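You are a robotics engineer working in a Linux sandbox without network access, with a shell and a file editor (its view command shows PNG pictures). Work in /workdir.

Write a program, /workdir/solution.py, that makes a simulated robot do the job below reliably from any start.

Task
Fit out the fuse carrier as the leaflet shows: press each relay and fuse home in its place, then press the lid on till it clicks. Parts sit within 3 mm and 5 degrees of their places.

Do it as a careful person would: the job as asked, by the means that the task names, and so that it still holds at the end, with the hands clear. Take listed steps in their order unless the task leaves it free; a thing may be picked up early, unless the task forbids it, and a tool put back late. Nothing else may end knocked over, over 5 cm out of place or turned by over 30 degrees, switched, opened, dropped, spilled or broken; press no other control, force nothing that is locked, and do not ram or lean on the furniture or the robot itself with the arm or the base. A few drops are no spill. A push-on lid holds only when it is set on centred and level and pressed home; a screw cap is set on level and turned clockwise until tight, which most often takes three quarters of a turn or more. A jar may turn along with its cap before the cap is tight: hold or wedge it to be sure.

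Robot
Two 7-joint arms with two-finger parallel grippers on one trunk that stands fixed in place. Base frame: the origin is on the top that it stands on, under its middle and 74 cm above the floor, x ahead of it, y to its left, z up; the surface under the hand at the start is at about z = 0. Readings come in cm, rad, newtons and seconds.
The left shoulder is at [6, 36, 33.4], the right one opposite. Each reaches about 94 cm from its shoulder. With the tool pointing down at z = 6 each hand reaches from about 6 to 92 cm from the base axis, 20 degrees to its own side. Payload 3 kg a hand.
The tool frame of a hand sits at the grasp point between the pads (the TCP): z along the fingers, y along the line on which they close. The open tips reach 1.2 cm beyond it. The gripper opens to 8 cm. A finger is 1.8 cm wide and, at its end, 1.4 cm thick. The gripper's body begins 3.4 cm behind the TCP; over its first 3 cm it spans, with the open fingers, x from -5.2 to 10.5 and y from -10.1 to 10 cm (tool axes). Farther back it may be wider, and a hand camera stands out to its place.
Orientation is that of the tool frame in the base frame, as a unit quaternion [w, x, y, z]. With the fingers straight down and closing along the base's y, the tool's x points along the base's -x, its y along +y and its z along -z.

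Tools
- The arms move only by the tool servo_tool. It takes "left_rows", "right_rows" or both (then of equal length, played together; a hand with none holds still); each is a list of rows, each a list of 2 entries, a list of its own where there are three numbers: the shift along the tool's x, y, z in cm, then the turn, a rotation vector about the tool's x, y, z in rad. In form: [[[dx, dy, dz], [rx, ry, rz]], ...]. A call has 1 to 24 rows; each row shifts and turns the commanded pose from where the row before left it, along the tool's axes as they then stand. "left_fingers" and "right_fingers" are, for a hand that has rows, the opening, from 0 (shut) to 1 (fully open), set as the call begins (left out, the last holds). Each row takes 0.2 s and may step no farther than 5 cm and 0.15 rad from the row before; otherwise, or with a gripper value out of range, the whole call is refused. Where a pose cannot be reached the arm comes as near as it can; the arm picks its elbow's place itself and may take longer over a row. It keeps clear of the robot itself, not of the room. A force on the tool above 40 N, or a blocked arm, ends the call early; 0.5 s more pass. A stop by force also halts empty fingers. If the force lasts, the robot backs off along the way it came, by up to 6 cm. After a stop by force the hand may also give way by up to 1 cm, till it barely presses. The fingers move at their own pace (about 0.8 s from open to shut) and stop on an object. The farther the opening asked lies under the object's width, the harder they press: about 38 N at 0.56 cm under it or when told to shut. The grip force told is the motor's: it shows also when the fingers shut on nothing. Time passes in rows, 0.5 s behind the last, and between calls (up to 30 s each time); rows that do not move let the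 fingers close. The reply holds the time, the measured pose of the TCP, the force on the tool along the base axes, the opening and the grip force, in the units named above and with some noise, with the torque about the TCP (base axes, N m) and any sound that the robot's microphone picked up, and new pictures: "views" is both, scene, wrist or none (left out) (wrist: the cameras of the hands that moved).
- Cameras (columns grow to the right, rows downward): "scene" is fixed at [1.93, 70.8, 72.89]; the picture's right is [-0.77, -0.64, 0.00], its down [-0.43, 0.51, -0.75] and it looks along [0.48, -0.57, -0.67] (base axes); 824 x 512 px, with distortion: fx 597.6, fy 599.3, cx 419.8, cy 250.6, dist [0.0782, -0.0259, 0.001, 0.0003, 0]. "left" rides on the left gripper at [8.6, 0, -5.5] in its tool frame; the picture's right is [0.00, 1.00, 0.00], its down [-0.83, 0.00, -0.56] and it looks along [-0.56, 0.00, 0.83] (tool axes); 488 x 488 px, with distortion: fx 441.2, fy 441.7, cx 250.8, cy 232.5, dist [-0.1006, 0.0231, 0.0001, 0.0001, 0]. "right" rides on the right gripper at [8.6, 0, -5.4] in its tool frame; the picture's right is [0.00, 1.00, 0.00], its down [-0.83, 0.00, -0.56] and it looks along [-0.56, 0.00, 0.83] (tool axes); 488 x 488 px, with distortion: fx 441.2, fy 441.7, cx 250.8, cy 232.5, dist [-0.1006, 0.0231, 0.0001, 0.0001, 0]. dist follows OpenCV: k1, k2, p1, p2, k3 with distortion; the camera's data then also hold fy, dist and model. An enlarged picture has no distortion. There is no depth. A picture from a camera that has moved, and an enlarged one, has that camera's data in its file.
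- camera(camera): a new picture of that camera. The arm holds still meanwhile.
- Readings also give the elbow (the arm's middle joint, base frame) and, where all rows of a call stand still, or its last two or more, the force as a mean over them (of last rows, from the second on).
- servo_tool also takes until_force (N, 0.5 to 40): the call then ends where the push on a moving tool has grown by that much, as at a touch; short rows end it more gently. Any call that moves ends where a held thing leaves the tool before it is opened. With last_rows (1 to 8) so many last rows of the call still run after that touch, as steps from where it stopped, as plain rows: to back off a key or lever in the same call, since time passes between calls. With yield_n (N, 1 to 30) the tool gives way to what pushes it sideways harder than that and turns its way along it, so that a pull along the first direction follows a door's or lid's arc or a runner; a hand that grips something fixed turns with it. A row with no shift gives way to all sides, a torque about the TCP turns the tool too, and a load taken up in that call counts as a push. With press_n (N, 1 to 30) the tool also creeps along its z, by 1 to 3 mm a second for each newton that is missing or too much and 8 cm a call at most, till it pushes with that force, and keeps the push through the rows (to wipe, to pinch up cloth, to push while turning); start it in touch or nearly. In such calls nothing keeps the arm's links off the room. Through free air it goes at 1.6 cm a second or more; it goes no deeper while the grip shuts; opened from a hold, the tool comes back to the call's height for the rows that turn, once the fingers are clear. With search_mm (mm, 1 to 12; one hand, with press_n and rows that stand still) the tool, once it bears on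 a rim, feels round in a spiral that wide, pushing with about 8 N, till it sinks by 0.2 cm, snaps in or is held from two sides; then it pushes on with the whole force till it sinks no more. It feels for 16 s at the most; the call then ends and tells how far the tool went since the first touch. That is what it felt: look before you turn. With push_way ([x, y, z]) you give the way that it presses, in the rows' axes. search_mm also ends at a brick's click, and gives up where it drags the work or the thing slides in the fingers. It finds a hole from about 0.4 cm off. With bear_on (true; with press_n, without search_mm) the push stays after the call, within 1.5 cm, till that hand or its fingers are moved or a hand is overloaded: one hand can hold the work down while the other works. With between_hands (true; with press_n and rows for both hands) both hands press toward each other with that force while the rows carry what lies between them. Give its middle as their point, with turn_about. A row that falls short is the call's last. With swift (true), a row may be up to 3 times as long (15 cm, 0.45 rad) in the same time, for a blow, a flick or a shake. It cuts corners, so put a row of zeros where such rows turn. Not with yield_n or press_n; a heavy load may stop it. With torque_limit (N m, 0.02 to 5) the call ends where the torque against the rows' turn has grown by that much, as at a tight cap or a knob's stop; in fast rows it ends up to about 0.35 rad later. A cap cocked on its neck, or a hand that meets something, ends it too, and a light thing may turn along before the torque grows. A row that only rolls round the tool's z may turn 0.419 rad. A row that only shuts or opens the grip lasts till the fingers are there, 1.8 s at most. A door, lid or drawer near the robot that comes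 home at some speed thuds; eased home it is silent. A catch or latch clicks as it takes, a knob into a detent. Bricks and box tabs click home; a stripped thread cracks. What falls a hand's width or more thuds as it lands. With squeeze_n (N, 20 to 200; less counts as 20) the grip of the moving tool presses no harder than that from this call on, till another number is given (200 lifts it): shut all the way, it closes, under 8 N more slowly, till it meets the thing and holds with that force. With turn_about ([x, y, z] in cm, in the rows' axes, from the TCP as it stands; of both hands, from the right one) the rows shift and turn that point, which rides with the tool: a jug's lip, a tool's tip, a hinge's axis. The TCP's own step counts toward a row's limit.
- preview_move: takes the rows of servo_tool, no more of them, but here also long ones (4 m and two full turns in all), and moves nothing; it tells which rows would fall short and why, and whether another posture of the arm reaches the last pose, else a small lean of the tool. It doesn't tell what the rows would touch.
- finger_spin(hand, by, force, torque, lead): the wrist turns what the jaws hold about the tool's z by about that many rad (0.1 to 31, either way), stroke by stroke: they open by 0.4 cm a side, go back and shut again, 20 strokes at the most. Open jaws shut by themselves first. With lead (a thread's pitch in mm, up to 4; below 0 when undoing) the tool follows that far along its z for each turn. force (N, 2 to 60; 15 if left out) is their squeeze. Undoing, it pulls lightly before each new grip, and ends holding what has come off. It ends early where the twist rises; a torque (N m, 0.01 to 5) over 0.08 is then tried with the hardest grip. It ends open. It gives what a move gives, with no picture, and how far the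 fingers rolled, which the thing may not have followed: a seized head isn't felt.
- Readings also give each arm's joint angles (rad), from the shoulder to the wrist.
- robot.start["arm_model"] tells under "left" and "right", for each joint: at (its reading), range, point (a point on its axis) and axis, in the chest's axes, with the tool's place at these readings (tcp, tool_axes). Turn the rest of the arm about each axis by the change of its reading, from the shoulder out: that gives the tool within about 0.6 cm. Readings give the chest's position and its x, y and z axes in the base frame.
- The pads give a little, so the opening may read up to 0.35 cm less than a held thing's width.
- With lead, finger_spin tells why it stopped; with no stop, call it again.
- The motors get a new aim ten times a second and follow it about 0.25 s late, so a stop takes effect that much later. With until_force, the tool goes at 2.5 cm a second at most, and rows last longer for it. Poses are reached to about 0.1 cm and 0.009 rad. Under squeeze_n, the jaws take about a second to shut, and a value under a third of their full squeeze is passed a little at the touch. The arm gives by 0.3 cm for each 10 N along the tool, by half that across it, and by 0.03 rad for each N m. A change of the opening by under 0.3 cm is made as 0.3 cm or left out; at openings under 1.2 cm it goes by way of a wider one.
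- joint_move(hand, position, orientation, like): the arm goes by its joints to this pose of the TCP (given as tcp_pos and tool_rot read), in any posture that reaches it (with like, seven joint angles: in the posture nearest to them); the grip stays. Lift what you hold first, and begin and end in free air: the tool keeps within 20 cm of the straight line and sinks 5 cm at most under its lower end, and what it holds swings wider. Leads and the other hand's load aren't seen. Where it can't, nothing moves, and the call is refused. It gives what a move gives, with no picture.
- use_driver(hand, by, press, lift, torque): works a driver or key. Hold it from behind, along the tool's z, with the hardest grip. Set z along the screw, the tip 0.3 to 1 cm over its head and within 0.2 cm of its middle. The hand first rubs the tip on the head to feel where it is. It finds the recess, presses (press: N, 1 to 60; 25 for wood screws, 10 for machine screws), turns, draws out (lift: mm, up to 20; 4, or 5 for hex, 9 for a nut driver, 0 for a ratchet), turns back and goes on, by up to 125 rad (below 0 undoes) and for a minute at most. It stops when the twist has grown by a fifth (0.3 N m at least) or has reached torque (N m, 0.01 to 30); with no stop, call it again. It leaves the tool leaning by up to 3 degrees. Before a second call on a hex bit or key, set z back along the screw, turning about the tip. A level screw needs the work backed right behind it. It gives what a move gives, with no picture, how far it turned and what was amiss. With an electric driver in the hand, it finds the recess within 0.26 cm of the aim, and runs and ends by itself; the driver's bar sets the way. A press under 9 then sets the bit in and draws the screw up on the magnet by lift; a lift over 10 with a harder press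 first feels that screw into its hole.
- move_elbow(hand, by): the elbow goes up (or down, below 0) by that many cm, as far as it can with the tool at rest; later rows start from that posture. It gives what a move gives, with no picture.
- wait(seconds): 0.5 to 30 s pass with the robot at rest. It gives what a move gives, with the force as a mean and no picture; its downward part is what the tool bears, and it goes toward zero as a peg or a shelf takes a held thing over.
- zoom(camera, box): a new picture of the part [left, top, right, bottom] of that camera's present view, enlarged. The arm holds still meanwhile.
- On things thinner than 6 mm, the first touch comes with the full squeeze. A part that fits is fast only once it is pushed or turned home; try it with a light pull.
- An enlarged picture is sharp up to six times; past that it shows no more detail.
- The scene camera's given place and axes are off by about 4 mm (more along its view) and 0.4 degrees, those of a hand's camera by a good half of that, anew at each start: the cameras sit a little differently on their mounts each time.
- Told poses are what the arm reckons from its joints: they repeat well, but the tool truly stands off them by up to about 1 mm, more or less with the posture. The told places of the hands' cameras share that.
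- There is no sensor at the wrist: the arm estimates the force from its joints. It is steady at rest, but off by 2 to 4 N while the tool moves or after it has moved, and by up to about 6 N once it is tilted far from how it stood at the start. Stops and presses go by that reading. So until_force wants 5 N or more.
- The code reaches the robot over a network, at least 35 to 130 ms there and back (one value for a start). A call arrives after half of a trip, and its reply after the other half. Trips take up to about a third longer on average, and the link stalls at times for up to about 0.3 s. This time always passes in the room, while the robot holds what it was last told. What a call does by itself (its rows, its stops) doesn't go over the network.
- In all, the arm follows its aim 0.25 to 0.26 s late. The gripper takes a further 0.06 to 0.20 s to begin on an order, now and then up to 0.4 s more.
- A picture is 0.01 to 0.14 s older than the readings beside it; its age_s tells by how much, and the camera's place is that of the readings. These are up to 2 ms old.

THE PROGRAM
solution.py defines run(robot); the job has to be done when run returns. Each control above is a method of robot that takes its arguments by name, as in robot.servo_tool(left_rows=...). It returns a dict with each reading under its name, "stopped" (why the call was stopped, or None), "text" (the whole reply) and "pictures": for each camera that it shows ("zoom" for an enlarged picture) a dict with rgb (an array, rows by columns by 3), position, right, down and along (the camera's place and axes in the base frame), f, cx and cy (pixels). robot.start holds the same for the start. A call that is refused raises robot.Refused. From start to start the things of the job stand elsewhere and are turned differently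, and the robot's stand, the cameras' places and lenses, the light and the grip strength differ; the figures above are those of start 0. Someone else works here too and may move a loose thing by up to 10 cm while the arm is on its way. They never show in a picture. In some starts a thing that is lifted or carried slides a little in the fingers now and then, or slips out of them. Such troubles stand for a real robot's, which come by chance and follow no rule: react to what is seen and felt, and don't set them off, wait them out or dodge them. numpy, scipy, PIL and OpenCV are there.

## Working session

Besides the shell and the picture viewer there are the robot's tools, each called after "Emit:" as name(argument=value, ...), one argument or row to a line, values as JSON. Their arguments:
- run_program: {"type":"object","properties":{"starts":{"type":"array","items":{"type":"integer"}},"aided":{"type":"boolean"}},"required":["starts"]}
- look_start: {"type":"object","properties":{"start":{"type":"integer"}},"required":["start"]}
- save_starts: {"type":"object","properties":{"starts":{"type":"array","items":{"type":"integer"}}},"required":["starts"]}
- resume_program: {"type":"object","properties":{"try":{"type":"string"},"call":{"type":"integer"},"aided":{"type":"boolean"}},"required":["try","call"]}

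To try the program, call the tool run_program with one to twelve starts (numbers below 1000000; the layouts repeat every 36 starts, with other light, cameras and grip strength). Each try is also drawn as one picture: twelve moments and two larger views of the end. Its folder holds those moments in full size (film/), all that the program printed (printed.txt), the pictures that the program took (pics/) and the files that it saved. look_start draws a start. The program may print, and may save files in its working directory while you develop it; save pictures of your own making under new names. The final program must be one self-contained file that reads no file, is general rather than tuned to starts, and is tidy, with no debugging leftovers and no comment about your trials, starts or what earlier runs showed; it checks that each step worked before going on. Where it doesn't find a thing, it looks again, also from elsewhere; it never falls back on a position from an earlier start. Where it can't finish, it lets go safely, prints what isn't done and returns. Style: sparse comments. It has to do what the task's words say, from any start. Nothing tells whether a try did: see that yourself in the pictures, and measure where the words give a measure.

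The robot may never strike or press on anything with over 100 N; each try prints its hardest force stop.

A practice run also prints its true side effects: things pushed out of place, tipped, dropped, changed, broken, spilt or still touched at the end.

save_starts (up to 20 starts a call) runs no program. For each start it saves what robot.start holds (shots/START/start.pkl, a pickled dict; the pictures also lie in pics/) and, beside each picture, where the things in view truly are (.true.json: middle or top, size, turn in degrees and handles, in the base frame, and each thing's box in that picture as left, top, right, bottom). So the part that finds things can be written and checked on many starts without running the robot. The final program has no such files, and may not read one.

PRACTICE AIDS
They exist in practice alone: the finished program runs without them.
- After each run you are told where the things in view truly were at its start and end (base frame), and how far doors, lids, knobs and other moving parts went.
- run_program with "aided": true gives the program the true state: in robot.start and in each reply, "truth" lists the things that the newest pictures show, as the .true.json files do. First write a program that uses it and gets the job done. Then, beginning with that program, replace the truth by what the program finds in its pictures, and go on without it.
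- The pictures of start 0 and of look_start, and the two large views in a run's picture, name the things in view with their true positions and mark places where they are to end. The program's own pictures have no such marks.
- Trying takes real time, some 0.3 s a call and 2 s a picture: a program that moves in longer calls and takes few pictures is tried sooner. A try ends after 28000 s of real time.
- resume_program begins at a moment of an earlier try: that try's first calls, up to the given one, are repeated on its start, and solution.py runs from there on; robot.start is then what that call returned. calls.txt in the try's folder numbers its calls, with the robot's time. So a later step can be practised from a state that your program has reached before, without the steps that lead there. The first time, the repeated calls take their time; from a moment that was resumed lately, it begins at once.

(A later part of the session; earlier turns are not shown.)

```bash
cd /workdir && ls -la runs/038_start73 runs/038_start88; cat lg.sh; head -c 1500 runs/038_start73/printed.txt
```

```text
runs/038_start73:
total 43668
drwxr-xr-x   2 agent agent   20480 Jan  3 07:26 .
drwxr-xr-x 132 agent agent    4096 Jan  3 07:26 ..
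-rw-r--r--   1 agent agent   15799 Jan  1  1970 calls.txt
-rw-r--r--   1 agent agent 1541018 Jan  1  1970 film.png
-rw-r--r--   1 agent agent   45627 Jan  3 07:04 log.txt
-rw-r--r--   1 agent agent     729 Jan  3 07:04 printed.txt
-rw-r--r--   1 agent agent   49777 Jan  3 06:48 r009_examine.jpg
-rw-r--r--   1 agent agent     555 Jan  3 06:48 r009_examine.pkl
-rw-r--r--   1 agent agent   45675 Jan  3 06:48 r010_again.jpg
-rw-r--r--   1 agent agent     712 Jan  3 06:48 r010_again.pkl
-rw-r--r--   1 agent agent   46017 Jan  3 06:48 r010_again2.jpg
-rw-r--r--   1 agent agent     713 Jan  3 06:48 r010_again2.pkl
-rw-r--r--   1 agent agent   44114 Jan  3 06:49 r011_held.jpg
-rw-r--r--   1 agent agent     711 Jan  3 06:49 r011_held.pkl
-rw-r--r--   1 agent agent   54995 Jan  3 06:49 r012_held.jpg
-rw-r--r--   1 agent agent     711 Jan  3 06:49 r012_held.pkl
-rw-r--r--   1 agent agent   53365 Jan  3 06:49 r013_offer.jpg
-rw-r--r--   1 agent agent     712 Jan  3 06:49 r013_offer.pkl
-rw-r--r--   1 agent agent   50540 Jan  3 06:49 r014_held.jpg
-rw-r--r--   1 agent agent     711 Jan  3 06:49 r014_held.pkl
-rw-r--r--   1 agent agent   47857 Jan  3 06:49 r015_held.jpg
-rw-r--r--   1 agent agent     711 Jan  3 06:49 r015_held.pkl
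-rw-r--r--   1 agent agent   45347 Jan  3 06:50 r017_seated.jpg
-rw-r--r--   1 agent agent     713 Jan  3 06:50 r017_seated.pkl
-rw-r--r--   1 agent agent   48205 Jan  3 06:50 r019_examine.jpg
-rw-r--r--   1 agent agent     552 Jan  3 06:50 r019_examine.pkl
-rw-r--r--   1 agent agent   51616 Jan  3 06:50 r020_again.jpg
-rw-r--r--   1 agent agent     709 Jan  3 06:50 r020_again.pkl
-rw-r--r--   1 agent agent   52005 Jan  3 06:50 r020_again2.jpg
-rw-r--r--   1 agent agent     710 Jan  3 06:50 r020_again2.pkl
-rw-r--r--   1 agent agent   43708 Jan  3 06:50 r021_held.jpg
-rw-r--r--   1 agent agent     708 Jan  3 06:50 r021_held.pkl
-rw-r--r--   1 agent agent   52237 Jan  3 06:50 r022_held.jpg
-rw-r--r--   1 agent agent     708 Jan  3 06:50 r022_held.pkl
-rw-r--r--   1 agent agent   55320 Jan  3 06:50 r023_offer.jpg
-rw-r--r--   1 agent agent     709 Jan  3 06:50 r023_offer.pkl
-rw-r--r--   1 agent agent   50654 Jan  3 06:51 r024_held.jpg
-rw-r--r--   1 agent agent     708 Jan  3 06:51 r024_held.pkl
-rw-r--r--   1 agent agent   45592 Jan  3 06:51 r025_held.jpg
-rw-r--r--   1 agent agent     708 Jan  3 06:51 r025_held.pkl
-rw-r--r--   1 agent agent   43604 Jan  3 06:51 r027_seated.jpg
-rw-r--r--   1 agent agent     710 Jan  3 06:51 r027_seated.pkl
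-rw-r--r--   1 agent agent   43305 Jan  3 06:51 r029_examine.jpg
-rw-r--r--   1 agent agent     551 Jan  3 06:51 r029_examine.pkl
-rw-r--r--   1 agent agent   42179 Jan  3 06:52 r030_again.jpg
-rw-r--r--   1 agent agent     708 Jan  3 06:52 r030_again.pkl
-rw-r--r--   1 agent agent   42627 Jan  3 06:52 r030_again2.jpg
-rw-r--r--   1 agent agent     709 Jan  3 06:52 r030_again2.pkl
-rw-r--r--   1 agent agent   48614 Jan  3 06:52 r032_examine.jpg
-rw-r--r--   1 agent agent     551 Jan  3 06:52 r032_examine.pkl
-rw-r--r--   1 agent agent   41801 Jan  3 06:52 r033_again.jpg
-rw-r--r--   1 agent agent     708 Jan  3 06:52 r033_again.pkl
-rw-r--r--   1 agent agent   42218 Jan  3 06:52 r033_again2.jpg
-rw-r--r--   1 agent agent     709 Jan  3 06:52 r033_again2.pkl
-rw-r--r--   1 agent agent   43469 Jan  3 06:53 r034_held.jpg
-rw-r--r--   1 agent agent     707 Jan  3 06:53 r034_held.pkl
-rw-r--r--   1 agent agent   53913 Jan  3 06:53 r035_held.jpg
-rw-r--r--   1 agent agent     707 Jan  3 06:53 r035_held.pkl
-rw-r--r--   1 agent agent   51921 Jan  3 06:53 r036_offer.jpg
-rw-r--r--   1 agent agent     708 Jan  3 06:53 r036_offer.pkl
-rw-r--r--   1 agent agent   49400 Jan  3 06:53 r037_held.jpg
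-rw-r--r--   1 agent agent     707 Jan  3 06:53 r037_held.pkl
-rw-r--r--   1 agent agent   47691 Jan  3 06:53 r038_held.jpg
-rw-r--r--   1 agent agent     707 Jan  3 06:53 r038_held.pkl
-rw-r--r--   1 agent agent   46000 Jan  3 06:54 r040_seated.jpg
-rw-r--r--   1 agent agent     709 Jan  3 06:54 r040_seated.pkl
-rw-r--r--   1 agent agent   44388 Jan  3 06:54 r042_examine.jpg
-rw-r--r--   1 agent agent     550 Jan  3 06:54 r042_examine.pkl
-rw-r--r--   1 agent agent   39568 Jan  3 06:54 r043_again.jpg
-rw-r--r--   1 agent agent     707 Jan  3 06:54 r043_again.pkl
-rw-r--r--   1 agent agent   40589 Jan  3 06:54 r043_again2.jpg
-rw-r--r--   1 agent agent     708 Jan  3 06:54 r043_again2.pkl
-rw-r--r--   1 agent agent   42060 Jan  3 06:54 r044_held.jpg
-rw-r--r--   1 agent agent     706 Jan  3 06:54 r044_held.pkl
-rw-r--r--   1 agent agent   41686 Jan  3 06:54 r046_examine.jpg
-rw-r--r--   1 agent agent     550 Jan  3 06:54 r046_examine.pkl
-rw-r--r--   1 agent agent   43141 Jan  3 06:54 r047_again.jpg
-rw-r--r--   1 agent agent     707 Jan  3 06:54 r047_again.pkl
-rw-r--r--   1 agent agent   43613 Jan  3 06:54 r047_again2.jpg
-rw-r--r--   1 agent agent     708 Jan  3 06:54 r047_again2.pkl
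-rw-r--r--   1 agent agent   49101 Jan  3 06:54 r048_held.jpg
-rw-r--r--   1 agent agent     706 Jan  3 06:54 r048_held.pkl
-rw-r--r--   1 agent agent   44028 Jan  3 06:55 r051_examine.jpg
-rw-r--r--   1 agent agent     550 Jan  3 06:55 r051_examine.pkl
-rw-r--r--   1 agent agent   42799 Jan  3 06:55 r052_again.jpg
-rw-r--r--   1 agent agent     707 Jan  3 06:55 r052_again.pkl
-rw-r--r--   1 agent agent   43295 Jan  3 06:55 r052_again2.jpg
-rw-r--r--   1 agent agent     708 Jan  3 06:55 r052_again2.pkl
-rw-r--r--   1 agent agent   47689 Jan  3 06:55 r054_examine.jpg
-rw-r--r--   1 agent agent     550 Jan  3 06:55 r054_examine.pkl
-rw-r--r--   1 agent agent   48087 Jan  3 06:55 r055_again.jpg
-rw-r--r--   1 agent agent     707 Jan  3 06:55 r055_again.pkl
-rw-r--r--   1 agent agent   48503 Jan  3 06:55 r055_again2.jpg
-rw-r--r--   1 agent agent     708 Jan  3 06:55 r055_again2.pkl
-rw-r--r--   1 agent agent   47842 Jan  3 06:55 r057_examine.jpg
-rw-r--r--   1 agent agent     550 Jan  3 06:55 r057_examine.pkl
-rw-r--r--   1 agent agent   41298 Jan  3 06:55 r058_again.jpg
-rw-r--r--   1 agent agent     707 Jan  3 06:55 r058_again.pkl
-rw-r--r--   1 agent agent   41797 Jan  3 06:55 r058_again2.jpg
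-rw-r--r--   1 agent agent     708 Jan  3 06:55 r058_again2.pkl
-rw-r--r--   1 agent agent   47673 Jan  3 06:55 r059_held.jpg
-rw-r--r--   1 agent agent     706 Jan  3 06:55 r059_held.pkl
-rw-r--r--   1 agent agent   62685 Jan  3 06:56 r060_held.jpg
-rw-r--r--   1 agent agent     706 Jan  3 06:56 r060_held.pkl
-rw-r--r--   1 agent agent   54455 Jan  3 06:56 r061_offer.jpg
-rw-r--r--   1 agent agent     707 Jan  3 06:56 r061_offer.pkl
-rw-r--r--   1 agent agent   55637 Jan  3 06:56 r062_held.jpg
-rw-r--r--   1 agent agent     706 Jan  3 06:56 r062_held.pkl
-rw-r--r--   1 agent agent   44841 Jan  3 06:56 r063_held.jpg
-rw-r--r--   1 agent agent     706 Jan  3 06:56 r063_held.pkl
-rw-r--r--   1 agent agent   41680 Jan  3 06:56 r065_seated.jpg
-rw-r--r--   1 agent agent     708 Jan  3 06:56 r065_seated.pkl
-rw-r--r--   1 agent agent   41308 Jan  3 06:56 r067_examine.jpg
-rw-r--r--   1 agent agent     548 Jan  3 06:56 r067_examine.pkl
-rw-r--r--   1 agent agent   47071 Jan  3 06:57 r068_examine.jpg
-rw-r--r--   1 agent agent     554 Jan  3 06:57 r068_examine.pkl
-rw-r--r--   1 agent agent   40778 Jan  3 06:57 r069_again.jpg
-rw-r--r--   1 agent agent     705 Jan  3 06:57 r069_again.pkl
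-rw-r--r--   1 agent agent   41788 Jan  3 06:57 r069_again2.jpg
-rw-r--r--   1 agent agent     706 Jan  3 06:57 r069_again2.pkl
-rw-r--r--   1 agent agent   39539 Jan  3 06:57 r071_examine.jpg
-rw-r--r--   1 agent agent     548 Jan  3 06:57 r071_examine.pkl
-rw-r--r--   1 agent agent   39890 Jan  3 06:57 r072_again.jpg
-rw-r--r--   1 agent agent     705 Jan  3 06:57 r072_again.pkl
-rw-r--r--   1 agent agent   40331 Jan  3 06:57 r072_again2.jpg
-rw-r--r--   1 agent agent     706 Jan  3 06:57 r072_again2.pkl
-rw-r--r--   1 agent agent   40867 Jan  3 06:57 r073_held.jpg
-rw-r--r--   1 agent agent     704 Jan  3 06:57 r073_held.pkl
-rw-r--r--   1 agent agent   43217 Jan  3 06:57 r075_examine.jpg
-rw-r--r--   1 agent agent     548 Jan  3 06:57 r075_examine.pkl
-rw-r--r--   1 agent agent   41457 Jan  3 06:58 r076_again.jpg
-rw-r--r--   1 agent agent     705 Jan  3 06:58 r076_again.pkl
-rw-r--r--   1 agent agent   50388 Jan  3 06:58 r078_examine.jpg
-rw-r--r--   1 agent agent     707 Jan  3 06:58 r078_examine.pkl
-rw-r--r--   1 agent agent   45924 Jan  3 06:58 r079_again.jpg
-rw-r--r--   1 agent agent     705 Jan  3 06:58 r079_again.pkl
-rw-r--r--   1 agent agent   42366 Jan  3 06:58 r081_examine.jpg
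-rw-r--r--   1 agent agent     548 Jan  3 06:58 r081_examine.pkl
-rw-r--r--   1 agent agent   43128 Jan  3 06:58 r082_again.jpg
-rw-r--r--   1 agent agent     705 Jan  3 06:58 r082_again.pkl
-rw-r--r--   1 agent agent   43640 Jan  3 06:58 r082_again2.jpg
-rw-r--r--   1 agent agent     706 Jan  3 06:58 r082_again2.pkl
-rw-r--r--   1 agent agent   48181 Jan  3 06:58 r083_held.jpg
-rw-r--r--   1 agent agent     704 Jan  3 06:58 r083_held.pkl
-rw-r--r--   1 agent agent   58944 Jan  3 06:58 r084_held.jpg
-rw-r--r--   1 agent agent     704 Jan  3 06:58 r084_held.pkl
-rw-r--r--   1 agent agent   39796 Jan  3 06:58 r086_examine.jpg
-rw-r--r--   1 agent agent     548 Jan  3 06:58 r086_examine.pkl
-rw-r--r--   1 agent agent   42392 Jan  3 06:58 r087_examine.jpg
-rw-r--r--   1 agent agent     713 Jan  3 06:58 r087_examine.pkl
-rw-r--r--   1 agent agent   43033 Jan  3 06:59 r088_again.jpg
-rw-r--r--   1 agent agent     705 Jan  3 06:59 r088_again.pkl
-rw-r--r--   1 agent agent   43895 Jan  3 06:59 r088_again2.jpg
-rw-r--r--   1 agent agent     706 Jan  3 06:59 r088_again2.pkl
-rw-r--r--   1 agent agent   50564 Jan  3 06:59 r089_held.jpg
-rw-r--r--   1 agent agent     704 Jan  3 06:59 r089_held.pkl
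-rw-r--r--   1 agent agent   63855 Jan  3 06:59 r090_held.jpg
-rw-r--r--   1 agent agent     704 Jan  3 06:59 r090_held.pkl
-rw-r--r--   1 agent agent   64207 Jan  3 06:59 r091_held.jpg
-rw-r--r--   1 agent agent     704 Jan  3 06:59 r091_held.pkl
-rw-r--r--   1 agent agent   63561 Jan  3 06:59 r092_held.jpg
-rw-r--r--   1 agent agent     704 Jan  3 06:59 r092_held.pkl
-rw-r--r--   1 agent agent   56753 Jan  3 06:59 r093_offer.jpg
-rw-r--r--   1 agent agent     705 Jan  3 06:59 r093_offer.pkl
-rw-r--r--   1 agent agent   55742 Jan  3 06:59 r094_held.jpg
-rw-r--r--   1 agent agent     704 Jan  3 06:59 r094_held.pkl
-rw-r--r--   1 agent agent   42630 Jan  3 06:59 r095_held.jpg
-rw-r--r--   1 agent agent     704 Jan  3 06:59 r095_held.pkl
-rw-r--r--   1 agent agent   41163 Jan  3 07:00 r097_seated.jpg
-rw-r--r--   1 agent agent     706 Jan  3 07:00 r097_seated.pkl
-rw-r--r--   1 agent agent   45472 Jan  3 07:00 r099_examine.jpg
-rw-r--r--   1 agent agent     713 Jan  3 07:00 r099_examine.pkl
-rw-r--r--   1 agent agent   45615 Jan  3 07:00 r100_again.jpg
-rw-r--r--   1 agent agent     711 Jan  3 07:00 r100_again.pkl
-rw-r--r--   1 agent agent   45950 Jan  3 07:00 r100_again2.jpg
-rw-r--r--   1 agent agent     712 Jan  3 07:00 r100_again2.pkl
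-rw-r--r--   1 agent agent   46638 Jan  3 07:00 r101_held.jpg
-rw-r--r--   1 agent agent     710 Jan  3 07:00 r101_held.pkl
-rw-r--r--   1 agent agent   43536 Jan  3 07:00 r103_examine.jpg
-rw-r--r--   1 agent agent     554 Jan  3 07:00 r103_examine.pkl
-rw-r--r--   1 agent agent   43371 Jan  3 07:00 r104_again.jpg
-rw-r--r--   1 agent agent     711 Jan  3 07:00 r104_again.pkl
-rw-r--r--   1 agent agent   44057 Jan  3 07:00 r104_again2.jpg
-rw-r--r--   1 agent agent     712 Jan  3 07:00 r104_again2.pkl
-rw-r--r--   1 agent agent   51911 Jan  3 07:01 r105_held.jpg
-rw-r--r--   1 agent agent     710 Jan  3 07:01 r105_held.pkl
-rw-r--r--   1 agent agent   67687 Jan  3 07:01 r106_held.jpg
-rw-r--r--   1 agent agent     710 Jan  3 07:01 r106_held.pkl
-rw-r--r--   1 agent agent   66149 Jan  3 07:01 r107_held.jpg
-rw-r--r--   1 agent agent     710 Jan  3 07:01 r107_held.pkl
-rw-r--r--   1 agent agent   63815 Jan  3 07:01 r108_held.jpg
-rw-r--r--   1 agent agent     710 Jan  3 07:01 r108_held.pkl
-rw-r--r--   1 agent agent   57789 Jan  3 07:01 r109_offer.jpg
-rw-r--r--   1 agent agent     711 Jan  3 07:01 r109_offer.pkl
-rw-r--r--   1 agent agent   57084 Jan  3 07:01 r110_held.jpg
-rw-r--r--   1 agent agent     710 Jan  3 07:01 r110_held.pkl
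-rw-r--r--   1 agent agent   45623 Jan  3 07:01 r111_held.jpg
-rw-r--r--   1 agent agent     710 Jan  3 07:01 r111_held.pkl
-rw-r--r--   1 agent agent   40928 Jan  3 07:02 r113_seated.jpg
-rw-r--r--   1 agent agent     712 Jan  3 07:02 r113_seated.pkl
-rw-r--r--   1 agent agent   20211 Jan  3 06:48 s0030.pkl
-rw-r--r--   1 agent agent   21226 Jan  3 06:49 s0044.pkl
-rw-r--r--   1 agent agent   21798 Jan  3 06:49 s0065.pkl
-rw-r--r--   1 agent agent   22031 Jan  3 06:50 s0085.pkl
-rw-r--r--   1 agent agent   23032 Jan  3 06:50 s0102.pkl
-rw-r--r--   1 agent agent   23526 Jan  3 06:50 s0123.pkl
-rw-r--r--   1 agent agent   23606 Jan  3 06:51 s0144.pkl
-rw-r--r--   1 agent agent   24733 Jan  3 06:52 s0167.pkl
-rw-r--r--   1 agent agent   23914 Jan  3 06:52 s0168.pkl
-rw-r--r--   1 agent agent   24933 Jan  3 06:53 s0192.pkl
-rw-r--r--   1 agent agent   24983 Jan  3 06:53 s0213.pkl
-rw-r--r--   1 agent agent   24741 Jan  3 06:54 s0234.pkl
-rw-r--r--   1 agent agent   25275 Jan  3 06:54 s0249.pkl
-rw-r--r--   1 agent agent   25113 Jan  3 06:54 s0258.pkl
-rw-r--r--   1 agent agent   25693 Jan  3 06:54 s0274.pkl
-rw-r--r--   1 agent agent   26174 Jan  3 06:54 s0278.pkl
-rw-r--r--   1 agent agent   25459 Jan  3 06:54 s0279.pkl
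-rw-r--r--   1 agent agent   26561 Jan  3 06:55 s0296.pkl
-rw-r--r--   1 agent agent   25834 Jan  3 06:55 s0297.pkl
-rw-r--r--   1 agent agent   26324 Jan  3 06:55 s0315.pkl
-rw-r--r--   1 agent agent   26857 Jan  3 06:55 s0330.pkl
-rw-r--r--   1 agent agent   27020 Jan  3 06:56 s0350.pkl
-rw-r--r--   1 agent agent   26453 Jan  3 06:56 s0373.pkl
-rw-r--r--   1 agent agent   27153 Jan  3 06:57 s0392.pkl
-rw-r--r--   1 agent agent   27836 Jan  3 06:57 s0406.pkl
-rw-r--r--   1 agent agent   28364 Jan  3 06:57 s0410.pkl
-rw-r--r--   1 agent agent   27603 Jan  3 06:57 s0411.pkl
-rw-r--r--   1 agent agent   28314 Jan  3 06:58 s0420.pkl
-rw-r--r--   1 agent agent   27753 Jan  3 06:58 s0429.pkl
-rw-r--r--   1 agent agent   28562 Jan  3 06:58 s0444.pkl
-rw-r--r--   1 agent agent   28457 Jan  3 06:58 s0457.pkl
-rw-r--r--   1 agent agent   28981 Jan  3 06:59 s0477.pkl
-rw-r--r--   1 agent agent   29378 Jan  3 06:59 s0487.pkl
-rw-r--r--   1 agent agent   29428 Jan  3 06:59 s0506.pkl
-rw-r--r--   1 agent agent   28183 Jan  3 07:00 s0530.pkl
-rw-r--r--   1 agent agent   28282 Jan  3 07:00 s0549.pkl
-rw-r--r--   1 agent agent   28013 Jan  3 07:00 s0558.pkl
-rw-r--r--   1 agent agent   28497 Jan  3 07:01 s0573.pkl
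-rw-r--r--   1 agent agent   28825 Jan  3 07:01 s0583.pkl
-rw-r--r--   1 agent agent   28825 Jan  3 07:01 s0602.pkl
-rw-r--r--   1 agent agent   28233 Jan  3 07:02 s0624.pkl
< truncated lines 244-645 >
...-   1 agent agent     706 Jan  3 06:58 r080_seated.pkl
-rw-r--r--   1 agent agent   52223 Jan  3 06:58 r082_examine.jpg
-rw-r--r--   1 agent agent     713 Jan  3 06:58 r082_examine.pkl
-rw-r--r--   1 agent agent   47908 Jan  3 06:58 r083_again.jpg
-rw-r--r--   1 agent agent     711 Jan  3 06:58 r083_again.pkl
-rw-r--r--   1 agent agent   48464 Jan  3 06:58 r083_again2.jpg
-rw-r--r--   1 agent agent     712 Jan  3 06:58 r083_again2.pkl
-rw-r--r--   1 agent agent   52257 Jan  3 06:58 r084_held.jpg
-rw-r--r--   1 agent agent     710 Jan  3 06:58 r084_held.pkl
-rw-r--r--   1 agent agent   59917 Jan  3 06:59 r085_held.jpg
-rw-r--r--   1 agent agent     710 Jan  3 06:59 r085_held.pkl
-rw-r--r--   1 agent agent   58285 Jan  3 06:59 r086_offer.jpg
-rw-r--r--   1 agent agent     711 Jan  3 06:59 r086_offer.pkl
-rw-r--r--   1 agent agent   58578 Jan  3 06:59 r087_held.jpg
-rw-r--r--   1 agent agent     710 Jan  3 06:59 r087_held.pkl
-rw-r--r--   1 agent agent   49205 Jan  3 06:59 r088_held.jpg
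-rw-r--r--   1 agent agent     710 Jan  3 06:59 r088_held.pkl
-rw-r--r--   1 agent agent   48430 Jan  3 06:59 r090_seated.jpg
-rw-r--r--   1 agent agent     712 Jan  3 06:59 r090_seated.pkl
-rw-r--r--   1 agent agent   56151 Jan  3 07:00 r093_seated.jpg
-rw-r--r--   1 agent agent     709 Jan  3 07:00 r093_seated.pkl
-rw-r--r--   1 agent agent   20352 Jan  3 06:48 s0031.pkl
-rw-r--r--   1 agent agent   21747 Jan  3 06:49 s0051.pkl
-rw-r--r--   1 agent agent   22161 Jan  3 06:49 s0073.pkl
-rw-r--r--   1 agent agent   22471 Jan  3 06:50 s0097.pkl
-rw-r--r--   1 agent agent   24071 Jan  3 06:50 s0113.pkl
-rw-r--r--   1 agent agent   24479 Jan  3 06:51 s0134.pkl
-rw-r--r--   1 agent agent   24697 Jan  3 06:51 s0155.pkl
-rw-r--r--   1 agent agent   25479 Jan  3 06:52 s0176.pkl
-rw-r--r--   1 agent agent   25914 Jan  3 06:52 s0195.pkl
-rw-r--r--   1 agent agent   26515 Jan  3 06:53 s0209.pkl
-rw-r--r--   1 agent agent   26115 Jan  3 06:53 s0219.pkl
-rw-r--r--   1 agent agent   26881 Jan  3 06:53 s0237.pkl
-rw-r--r--   1 agent agent   27062 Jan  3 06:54 s0259.pkl
-rw-r--r--   1 agent agent   26607 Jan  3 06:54 s0281.pkl
-rw-r--r--   1 agent agent   27085 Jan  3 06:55 s0297.pkl
-rw-r--r--   1 agent agent   26816 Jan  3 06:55 s0307.pkl
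-rw-r--r--   1 agent agent   27400 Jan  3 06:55 s0324.pkl
-rw-r--r--   1 agent agent   27550 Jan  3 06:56 s0345.pkl
-rw-r--r--   1 agent agent   27460 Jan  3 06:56 s0368.pkl
-rw-r--r--   1 agent agent   27559 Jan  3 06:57 s0383.pkl
-rw-r--r--   1 agent agent   27290 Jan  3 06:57 s0392.pkl
-rw-r--r--   1 agent agent   27824 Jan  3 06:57 s0414.pkl
-rw-r--r--   1 agent agent   27874 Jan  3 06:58 s0434.pkl
-rw-r--r--   1 agent agent   27663 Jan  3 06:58 s0455.pkl
-rw-r--r--   1 agent agent   27812 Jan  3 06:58 s0470.pkl
-rw-r--r--   1 agent agent   27913 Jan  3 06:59 s0491.pkl
-rw-r--r--   1 agent agent   28019 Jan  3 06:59 s0512.pkl
-rw-r--r--   1 agent agent   29571 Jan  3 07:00 s0532.pkl
-rw-r--r--   1 agent agent   28422 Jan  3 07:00 s0547.pkl
-rw-r--r--   1 agent agent  125742 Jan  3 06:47 solution.py
-rw-r--r--   1 agent agent    2680 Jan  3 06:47 v000.pkl
-rw-r--r--   1 agent agent  356866 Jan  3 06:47 v000.png
-rw-r--r--   1 agent agent    2680 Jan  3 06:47 v001.pkl
-rw-r--r--   1 agent agent  354429 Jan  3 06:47 v001.png
-rw-r--r--   1 agent agent    3805 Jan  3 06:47 v002.pkl
-rw-r--r--   1 agent agent  345216 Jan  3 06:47 v002.png
-rw-r--r--   1 agent agent    2905 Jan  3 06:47 v003.pkl
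-rw-r--r--   1 agent agent  348910 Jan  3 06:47 v003.png
-rw-r--r--   1 agent agent    2906 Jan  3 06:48 v004.pkl
-rw-r--r--   1 agent agent  355543 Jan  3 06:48 v004.png
-rw-r--r--   1 agent agent    2906 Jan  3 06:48 v005.pkl
-rw-r--r--   1 agent agent  361503 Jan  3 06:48 v005.png
-rw-r--r--   1 agent agent    3806 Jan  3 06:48 v006.pkl
-rw-r--r--   1 agent agent  347883 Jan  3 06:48 v006.png
-rw-r--r--   1 agent agent    2906 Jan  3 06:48 v007.pkl
-rw-r--r--   1 agent agent  352039 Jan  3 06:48 v007.png
-rw-r--r--   1 agent agent    7406 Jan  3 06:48 v008.pkl
-rw-r--r--   1 agent agent  370390 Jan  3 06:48 v008.png
-rw-r--r--   1 agent agent    2906 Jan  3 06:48 v009.pkl
-rw-r--r--   1 agent agent  342657 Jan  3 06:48 v009.png
-rw-r--r--   1 agent agent    3356 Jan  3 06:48 v010.pkl
-rw-r--r--   1 agent agent  333298 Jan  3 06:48 v010.png
-rw-r--r--   1 agent agent    2905 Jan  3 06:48 v011.pkl
-rw-r--r--   1 agent agent  318696 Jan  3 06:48 v011.png
-rw-r--r--   1 agent agent    4255 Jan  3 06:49 v012.pkl
-rw-r--r--   1 agent agent  327927 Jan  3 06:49 v012.png
-rw-r--r--   1 agent agent    5256 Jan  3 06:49 v013.pkl
-rw-r--r--   1 agent agent  356551 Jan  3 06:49 v013.png
-rw-r--r--   1 agent agent    4931 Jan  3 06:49 v014.pkl
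-rw-r--r--   1 agent agent  346510 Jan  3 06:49 v014.png
-rw-r--r--   1 agent agent    3581 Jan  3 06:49 v015.pkl
-rw-r--r--   1 agent agent  345714 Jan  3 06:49 v015.png
-rw-r--r--   1 agent agent    5606 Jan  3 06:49 v016.pkl
-rw-r--r--   1 agent agent  347082 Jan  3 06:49 v016.png
-rw-r--r--   1 agent agent    5156 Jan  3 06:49 v017.pkl
-rw-r--r--   1 agent agent  345667 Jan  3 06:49 v017.png
-rw-r--r--   1 agent agent    3356 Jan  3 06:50 v018.pkl
-rw-r--r--   1 agent agent  333475 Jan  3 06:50 v018.png
-rw-r--r--   1 agent agent    8981 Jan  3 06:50 v019.pkl
-rw-r--r--   1 agent agent  351426 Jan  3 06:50 v019.png
-rw-r--r--   1 agent agent    4031 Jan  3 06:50 v020.pkl
-rw-r--r--   1 agent agent  330550 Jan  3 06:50 v020.png
-rw-r--r--   1 agent agent    3356 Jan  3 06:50 v021.pkl
-rw-r--r--   1 agent agent  326622 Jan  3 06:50 v021.png
-rw-r--r--   1 agent agent    2456 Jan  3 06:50 v022.pkl
-rw-r--r--   1 agent agent  327528 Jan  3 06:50 v022.png
-rw-r--r--   1 agent agent    3581 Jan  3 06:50 v023.pkl
-rw-r--r--   1 agent agent  340674 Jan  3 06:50 v023.png
-rw-r--r--   1 agent agent    3867 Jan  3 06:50 v024.pkl
-rw-r--r--   1 agent agent  366342 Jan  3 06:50 v024.png
-rw-r--r--   1 agent agent    5155 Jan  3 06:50 v025.pkl
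-rw-r--r--   1 agent agent  346004 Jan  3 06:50 v025.png
-rw-r--r--   1 agent agent    4705 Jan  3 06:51 v026.pkl
-rw-r--r--   1 agent agent  345690 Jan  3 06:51 v026.png
-rw-r--r--   1 agent agent    4030 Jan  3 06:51 v027.pkl
-rw-r--r--   1 agent agent  327950 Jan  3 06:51 v027.png
-rw-r--r--   1 agent agent    3580 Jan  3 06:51 v028.pkl
-rw-r--r--   1 agent agent  338839 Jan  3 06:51 v028.png
-rw-r--r--   1 agent agent    3805 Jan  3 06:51 v029.pkl
-rw-r--r--   1 agent agent  314524 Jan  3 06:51 v029.png
-rw-r--r--   1 agent agent    7630 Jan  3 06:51 v030.pkl
-rw-r--r--   1 agent agent  357252 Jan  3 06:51 v030.png
-rw-r--r--   1 agent agent    3580 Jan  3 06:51 v031.pkl
-rw-r--r--   1 agent agent  324598 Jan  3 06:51 v031.png
-rw-r--r--   1 agent agent    3356 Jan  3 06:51 v032.pkl
-rw-r--r--   1 agent agent  329331 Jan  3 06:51 v032.png
-rw-r--r--   1 agent agent    5156 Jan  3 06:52 v033.pkl
-rw-r--r--   1 agent agent  370751 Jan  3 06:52 v033.png
-rw-r--r--   1 agent agent    6281 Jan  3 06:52 v034.pkl
-rw-r--r--   1 agent agent  367104 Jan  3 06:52 v034.png
-rw-r--r--   1 agent agent    3806 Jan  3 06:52 v035.pkl
-rw-r--r--   1 agent agent  333333 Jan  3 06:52 v035.png
-rw-r--r--   1 agent agent    3581 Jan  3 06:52 v036.pkl
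-rw-r--r--   1 agent agent  338800 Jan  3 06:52 v036.png
-rw-r--r--   1 agent agent    5606 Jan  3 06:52 v037.pkl
-rw-r--r--   1 agent agent  366135 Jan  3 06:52 v037.png
-rw-r--r--   1 agent agent    3356 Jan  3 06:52 v038.pkl
-rw-r--r--   1 agent agent  334695 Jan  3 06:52 v038.png
-rw-r--r--   1 agent agent    3131 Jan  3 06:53 v039.pkl
-rw-r--r--   1 agent agent  332879 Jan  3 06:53 v039.png
-rw-r--r--   1 agent agent    4481 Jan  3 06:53 v040.pkl
-rw-r--r--   1 agent agent  349305 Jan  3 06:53 v040.png
-rw-r--r--   1 agent agent    3356 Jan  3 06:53 v041.pkl
-rw-r--r--   1 agent agent  356948 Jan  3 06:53 v041.png
-rw-r--r--   1 agent agent    5606 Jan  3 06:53 v042.pkl
-rw-r--r--   1 agent agent  359681 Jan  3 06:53 v042.png
-rw-r--r--   1 agent agent    1331 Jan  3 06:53 v043.pkl
-rw-r--r--   1 agent agent  328032 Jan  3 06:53 v043.png
-rw-r--r--   1 agent agent    1105 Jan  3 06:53 v044.pkl
-rw-r--r--   1 agent agent  326178 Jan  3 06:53 v044.png
-rw-r--r--   1 agent agent    2006 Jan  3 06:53 v045.pkl
-rw-r--r--   1 agent agent  334972 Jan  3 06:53 v045.png
-rw-r--r--   1 agent agent    2231 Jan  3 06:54 v046.pkl
-rw-r--r--   1 agent agent  344501 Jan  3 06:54 v046.png
-rw-r--r--   1 agent agent    5890 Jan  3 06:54 v047.pkl
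-rw-r--r--   1 agent agent  338217 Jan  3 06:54 v047.png
-rw-r--r--   1 agent agent    6076 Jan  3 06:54 v048.pkl
-rw-r--r--   1 agent agent  349873 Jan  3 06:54 v048.png
-rw-r--r--   1 agent agent    4030 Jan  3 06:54 v049.pkl
-rw-r--r--   1 agent agent  324018 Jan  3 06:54 v049.png
-rw-r--r--   1 agent agent    4255 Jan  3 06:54 v050.pkl
-rw-r--r--   1 agent agent  334753 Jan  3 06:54 v050.png
-rw-r--r--   1 agent agent    3580 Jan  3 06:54 v051.pkl
-rw-r--r--   1 agent agent  317853 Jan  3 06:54 v051.png
-rw-r--r--   1 agent agent    4480 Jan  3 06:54 v052.pkl
-rw-r--r--   1 agent agent  318729 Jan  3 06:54 v052.png
-rw-r--r--   1 agent agent    1780 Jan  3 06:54 v053.pkl
-rw-r--r--   1 agent agent  307599 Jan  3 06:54 v053.png
-rw-r--r--   1 agent agent    2005 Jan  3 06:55 v054.pkl
-rw-r--r--   1 agent agent  303462 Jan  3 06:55 v054.png
-rw-r--r--   1 agent agent    3130 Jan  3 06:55 v055.pkl
-rw-r--r--   1 agent agent  316711 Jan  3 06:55 v055.png
-rw-r--r--   1 agent agent    6280 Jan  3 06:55 v056.pkl
-rw-r--r--   1 agent agent  349777 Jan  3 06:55 v056.png
-rw-r--r--   1 agent agent    2005 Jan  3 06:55 v057.pkl
-rw-r--r--   1 agent agent  317377 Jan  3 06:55 v057.png
-rw-r--r--   1 agent agent    2905 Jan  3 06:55 v058.pkl
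-rw-r--r--   1 agent agent  312533 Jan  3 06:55 v058.png
-rw-r--r--   1 agent agent    2455 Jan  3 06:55 v059.pkl
-rw-r--r--   1 agent agent  304260 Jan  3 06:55 v059.png
-rw-r--r--   1 agent agent    6730 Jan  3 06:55 v060.pkl
-rw-r--r--   1 agent agent  327752 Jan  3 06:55 v060.png
-rw-r--r--   1 agent agent    5256 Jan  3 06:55 v061.pkl
-rw-r--r--   1 agent agent  363006 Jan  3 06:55 v061.png
-rw-r--r--   1 agent agent    5156 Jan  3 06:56 v062.pkl
-rw-r--r--   1 agent agent  345804 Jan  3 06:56 v062.png
-rw-r--r--   1 agent agent    3581 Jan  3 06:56 v063.pkl
-rw-r--r--   1 agent agent  348621 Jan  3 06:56 v063.png
-rw-r--r--   1 agent agent    5606 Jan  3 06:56 v064.pkl
-rw-r--r--   1 agent agent  353053 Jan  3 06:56 v064.png
-rw-r--r--   1 agent agent    5606 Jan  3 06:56 v065.pkl
-rw-r--r--   1 agent agent  362155 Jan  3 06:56 v065.png
-rw-r--r--   1 agent agent    4706 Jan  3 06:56 v066.pkl
-rw-r--r--   1 agent agent  344981 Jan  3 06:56 v066.png
-rw-r--r--   1 agent agent    7406 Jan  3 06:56 v067.pkl
-rw-r--r--   1 agent agent  356539 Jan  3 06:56 v067.png
-rw-r--r--   1 agent agent    2906 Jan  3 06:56 v068.pkl
-rw-r--r--   1 agent agent  332250 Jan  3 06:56 v068.png
-rw-r--r--   1 agent agent    2681 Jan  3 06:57 v069.pkl
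-rw-r--r--   1 agent agent  329144 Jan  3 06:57 v069.png
-rw-r--r--   1 agent agent    3356 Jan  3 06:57 v070.pkl
-rw-r--r--   1 agent agent  338414 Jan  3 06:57 v070.png
-rw-r--r--   1 agent agent    5606 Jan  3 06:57 v071.pkl
-rw-r--r--   1 agent agent  348305 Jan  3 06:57 v071.png
-rw-r--r--   1 agent agent    2006 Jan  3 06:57 v072.pkl
-rw-r--r--   1 agent agent  328755 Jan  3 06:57 v072.png
-rw-r--r--   1 agent agent    2230 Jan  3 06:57 v073.pkl
-rw-r--r--   1 agent agent  306578 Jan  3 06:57 v073.png
-rw-r--r--   1 agent agent    3805 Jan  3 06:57 v074.pkl
-rw-r--r--   1 agent agent  326320 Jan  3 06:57 v074.png
-rw-r--r--   1 agent agent    5256 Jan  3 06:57 v075.pkl
-rw-r--r--   1 agent agent  357237 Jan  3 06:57 v075.png
-rw-r--r--   1 agent agent    4481 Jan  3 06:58 v076.pkl
-rw-r--r--   1 agent agent  344219 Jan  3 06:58 v076.png
-rw-r--r--   1 agent agent    3356 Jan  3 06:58 v077.pkl
-rw-r--r--   1 agent agent  347263 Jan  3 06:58 v077.png
-rw-r--r--   1 agent agent    5156 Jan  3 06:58 v078.pkl
-rw-r--r--   1 agent agent  346572 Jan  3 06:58 v078.png
-rw-r--r--   1 agent agent    5606 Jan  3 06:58 v079.pkl
-rw-r--r--   1 agent agent  362003 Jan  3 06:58 v079.png
-rw-r--r--   1 agent agent    4481 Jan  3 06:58 v080.pkl
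-rw-r--r--   1 agent agent  338762 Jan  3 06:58 v080.png
-rw-r--r--   1 agent agent    8756 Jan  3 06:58 v081.pkl
-rw-r--r--   1 agent agent  365491 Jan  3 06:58 v081.png
-rw-r--r--   1 agent agent    2006 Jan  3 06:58 v082.pkl
-rw-r--r--   1 agent agent  335165 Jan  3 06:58 v082.png
-rw-r--r--   1 agent agent    2681 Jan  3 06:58 v083.pkl
-rw-r--r--   1 agent agent  326987 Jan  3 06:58 v083.png
-rw-r--r--   1 agent agent    6956 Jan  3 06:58 v084.pkl
-rw-r--r--   1 agent agent  340466 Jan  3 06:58 v084.png
-rw-r--r--   1 agent agent    4092 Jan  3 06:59 v085.pkl
-rw-r--r--   1 agent agent  361720 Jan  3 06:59 v085.png
-rw-r--r--   1 agent agent    5380 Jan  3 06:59 v086.pkl
-rw-r--r--   1 agent agent  341688 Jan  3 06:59 v086.png
-rw-r--r--   1 agent agent    4930 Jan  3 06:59 v087.pkl
-rw-r--r--   1 agent agent  358721 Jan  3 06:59 v087.png
-rw-r--r--   1 agent agent    5380 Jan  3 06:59 v088.pkl
-rw-r--r--   1 agent agent  331034 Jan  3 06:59 v088.png
-rw-r--r--   1 agent agent    6505 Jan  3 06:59 v089.pkl
-rw-r--r--   1 agent agent  340916 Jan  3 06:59 v089.png
-rw-r--r--   1 agent agent    4255 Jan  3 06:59 v090.pkl
-rw-r--r--   1 agent agent  322637 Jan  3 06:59 v090.png
-rw-r--r--   1 agent agent    2905 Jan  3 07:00 v091.pkl
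-rw-r--r--   1 agent agent  347444 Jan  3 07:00 v091.png
-rw-r--r--   1 agent agent    7180 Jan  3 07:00 v092.pkl
-rw-r--r--   1 agent agent  355349 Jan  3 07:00 v092.png
-rw-r--r--   1 agent agent    4255 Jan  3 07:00 v093.pkl
-rw-r--r--   1 agent agent  327199 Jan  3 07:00 v093.png
-rw-r--r--   1 agent agent    2230 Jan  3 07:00 v094.pkl
-rw-r--r--   1 agent agent  338227 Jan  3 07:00 v094.png
-rw-r--r--   1 agent agent    8305 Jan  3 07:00 v095.pkl
-rw-r--r--   1 agent agent  330555 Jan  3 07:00 v095.png
#!/bin/sh
# ./lg.sh RUNDIRPREFIX : condensed log
for d in runs/$1; do echo "#### $d"; f=$d/log.txt; [ -f $f ] || f=$d/printed.txt; grep -v '^  \[' $f | grep -v '^== find\|^   plan_meet\|again2' | sed 's/np.float64//g; s/array//g' | cut -c1-${2:-150}; done
the grey HORN relay has slipped out
the left arm could not travel: the left arm did not arrive (stopped (l
the blue 60 A fuse has slipped out
the blue 60 A fuse has slipped out
FS   [536] se r {'until': 10.0} [59.41, -8.
the right arm could not travel: the right arm did not arrive (stopped 
the red 50 A fuse has slipped out
the red 50 A fuse is not where it was
the red 50 A fuse is not where it was
the right arm has no posture for that place
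the right arm has no posture for that place
the right arm could not travel: the right arm did not arrive (stopped 
the lid has slipped out
the right arm could not travel: the right arm did not arrive (stopped 
the lid has slipped out
All parts are home and the lid has clicked shut.
```

```bash
cd /workdir && grep -n -B22 -A14 '\[536\]' runs/038_start73/log.txt | sed 's/np.float64//g; s/array//g' | cut -c1-230
```

```text
348-   #69 again red r0.97 [48.25 -8.76  0.32] tilt 88 | err [ 0.15  0.04 -0.08] tilt 87
349-   #69 again2 red r0.95 [48.23 -8.84  0.43] tilt 90 | err [ 0.13 -0.04  0.03] tilt 87
350-   plan_drag 0.8s ('right', (4.9), ([11.5,  0. ,  0. ]), ([ 0.03, -0.06, -1.  ]))
351-  [509] se r {'f': 0.0} [48.0, -10.2, 9.07] F [-0.9, -0.5, -0.2] g 0.0  
352-== drag red 50 A fuse
353-  [512] se r {'until': 10.0} [48.02, -10.19, 2.63] F [0.9, -0.5, -0.1] g 0.0  
354-  [514] se r {'press': 5.9} [48.07, -10.12, 2.13] F [-1.0, -2.9, 7.0] g 0.0  
355-  [520] se r {'until': 14.0, 'press': 5.9} [55.92, -10.11, 2.15] F [-2.2, -0.3, 7.9] g 0.0  
356-  [522] se r {'until': 14.0, 'press': 5.9} [59.58, -10.14, 2.16] F [-0.8, -0.3, 6.0] g 0.0  
357-  [524] se r  [59.48, -10.17, 8.89] F [0.6, -0.9, -1.9] g 0.0  
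358--- call 392
359-== find red 50 A fuse
360-  [525] jo r  [58.02, -10.85, 20.03] F [0.3, -0.7, -1.1] g 0.0  
361-   #71 examine red r1.01 [59.7  -8.79  0.41] tilt 90 | err [0.   0.01 0.01] tilt 87
362-== pick_up red 50 A fuse
363-   plan_pick 0.3s ('right', (2.6), ([59.41, -8.51,  1.56]), 15, (4.5))
364-  [528] se r {'f': 0.56} [58.05, -10.85, 20.05] F [1.7, -0.6, -1.6] g 4.47  
365-  [531] jo r  [60.85, -9.79, 8.61] F [-0.2, 1.2, -1.7] g 4.47  
366-   #72 again red r0.98 [59.73 -8.89  0.42] tilt 89 | err [ 0.03 -0.09  0.02] tilt 87
367-   #72 again2 red r0.98 [59.76 -8.91  0.45] tilt 89 | err [ 0.06 -0.11  0.05] tilt 87
368-   plan_pick 0.3s ('right', (2.5), ([59.46, -8.64,  1.61]), 16, (4.5))
369-  [532] se r {'f': 0.56} [59.45, -8.71, 8.59] F [-0.2, 0.1, -1.7] g 4.47  
370:  [536] se r {'until': 10.0} [59.41, -8.58, 1.73] F [1.4, 1.7, 0.6] g 4.47 stopped in row 5 (right hand): the force on the tool passed its limit at 40 N (the reading 
371-  [537] se r {'f': 0.0} [59.4, -8.62, 1.73] F [0.9, 0.7, -0.4] g 2.81  
372-  [538] se r  [59.32, -8.74, 8.57] F [0.0, 0.7, -1.0] g 2.81  
373--- call 406
374-   #73 held red r0.94 [59.73 -9.04  7.28] tilt 88 | err [ 0.03 -0.04  0.08] tilt 87 | slid [0.04 0.   0.03] [-0.29 -1.26 -0.05]
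375-== hand_over red 50 A fuse
376-   plan_meeting 0.6s 
377-  [544] jo r  [54.04, -15.92, 17.42] F [0.9, -0.1, -0.8] g 0.0 stopped (right hand): the held thing left the tool; the commanded pose is now the measured heard: thud
378-Trying again: the right arm could not travel: the right arm did not arrive (stopped (right hand): the held thing left the tool; the commanded pose is now the measured one)
379--- call 410
380-Trying again: the red 50 A fuse has slipped out
381--- call 411
382-== find red 50 A fuse
383-  [547] jo r  [60.19, -12.03, 20.67] F [0.8, -0.9, -1.3] g 0.0  
384-   #75 examine red r0.88 [ 54.29 -19.35   0.44] tilt 90 | err [-0.81  0.05 -4.56] tilt 87
```

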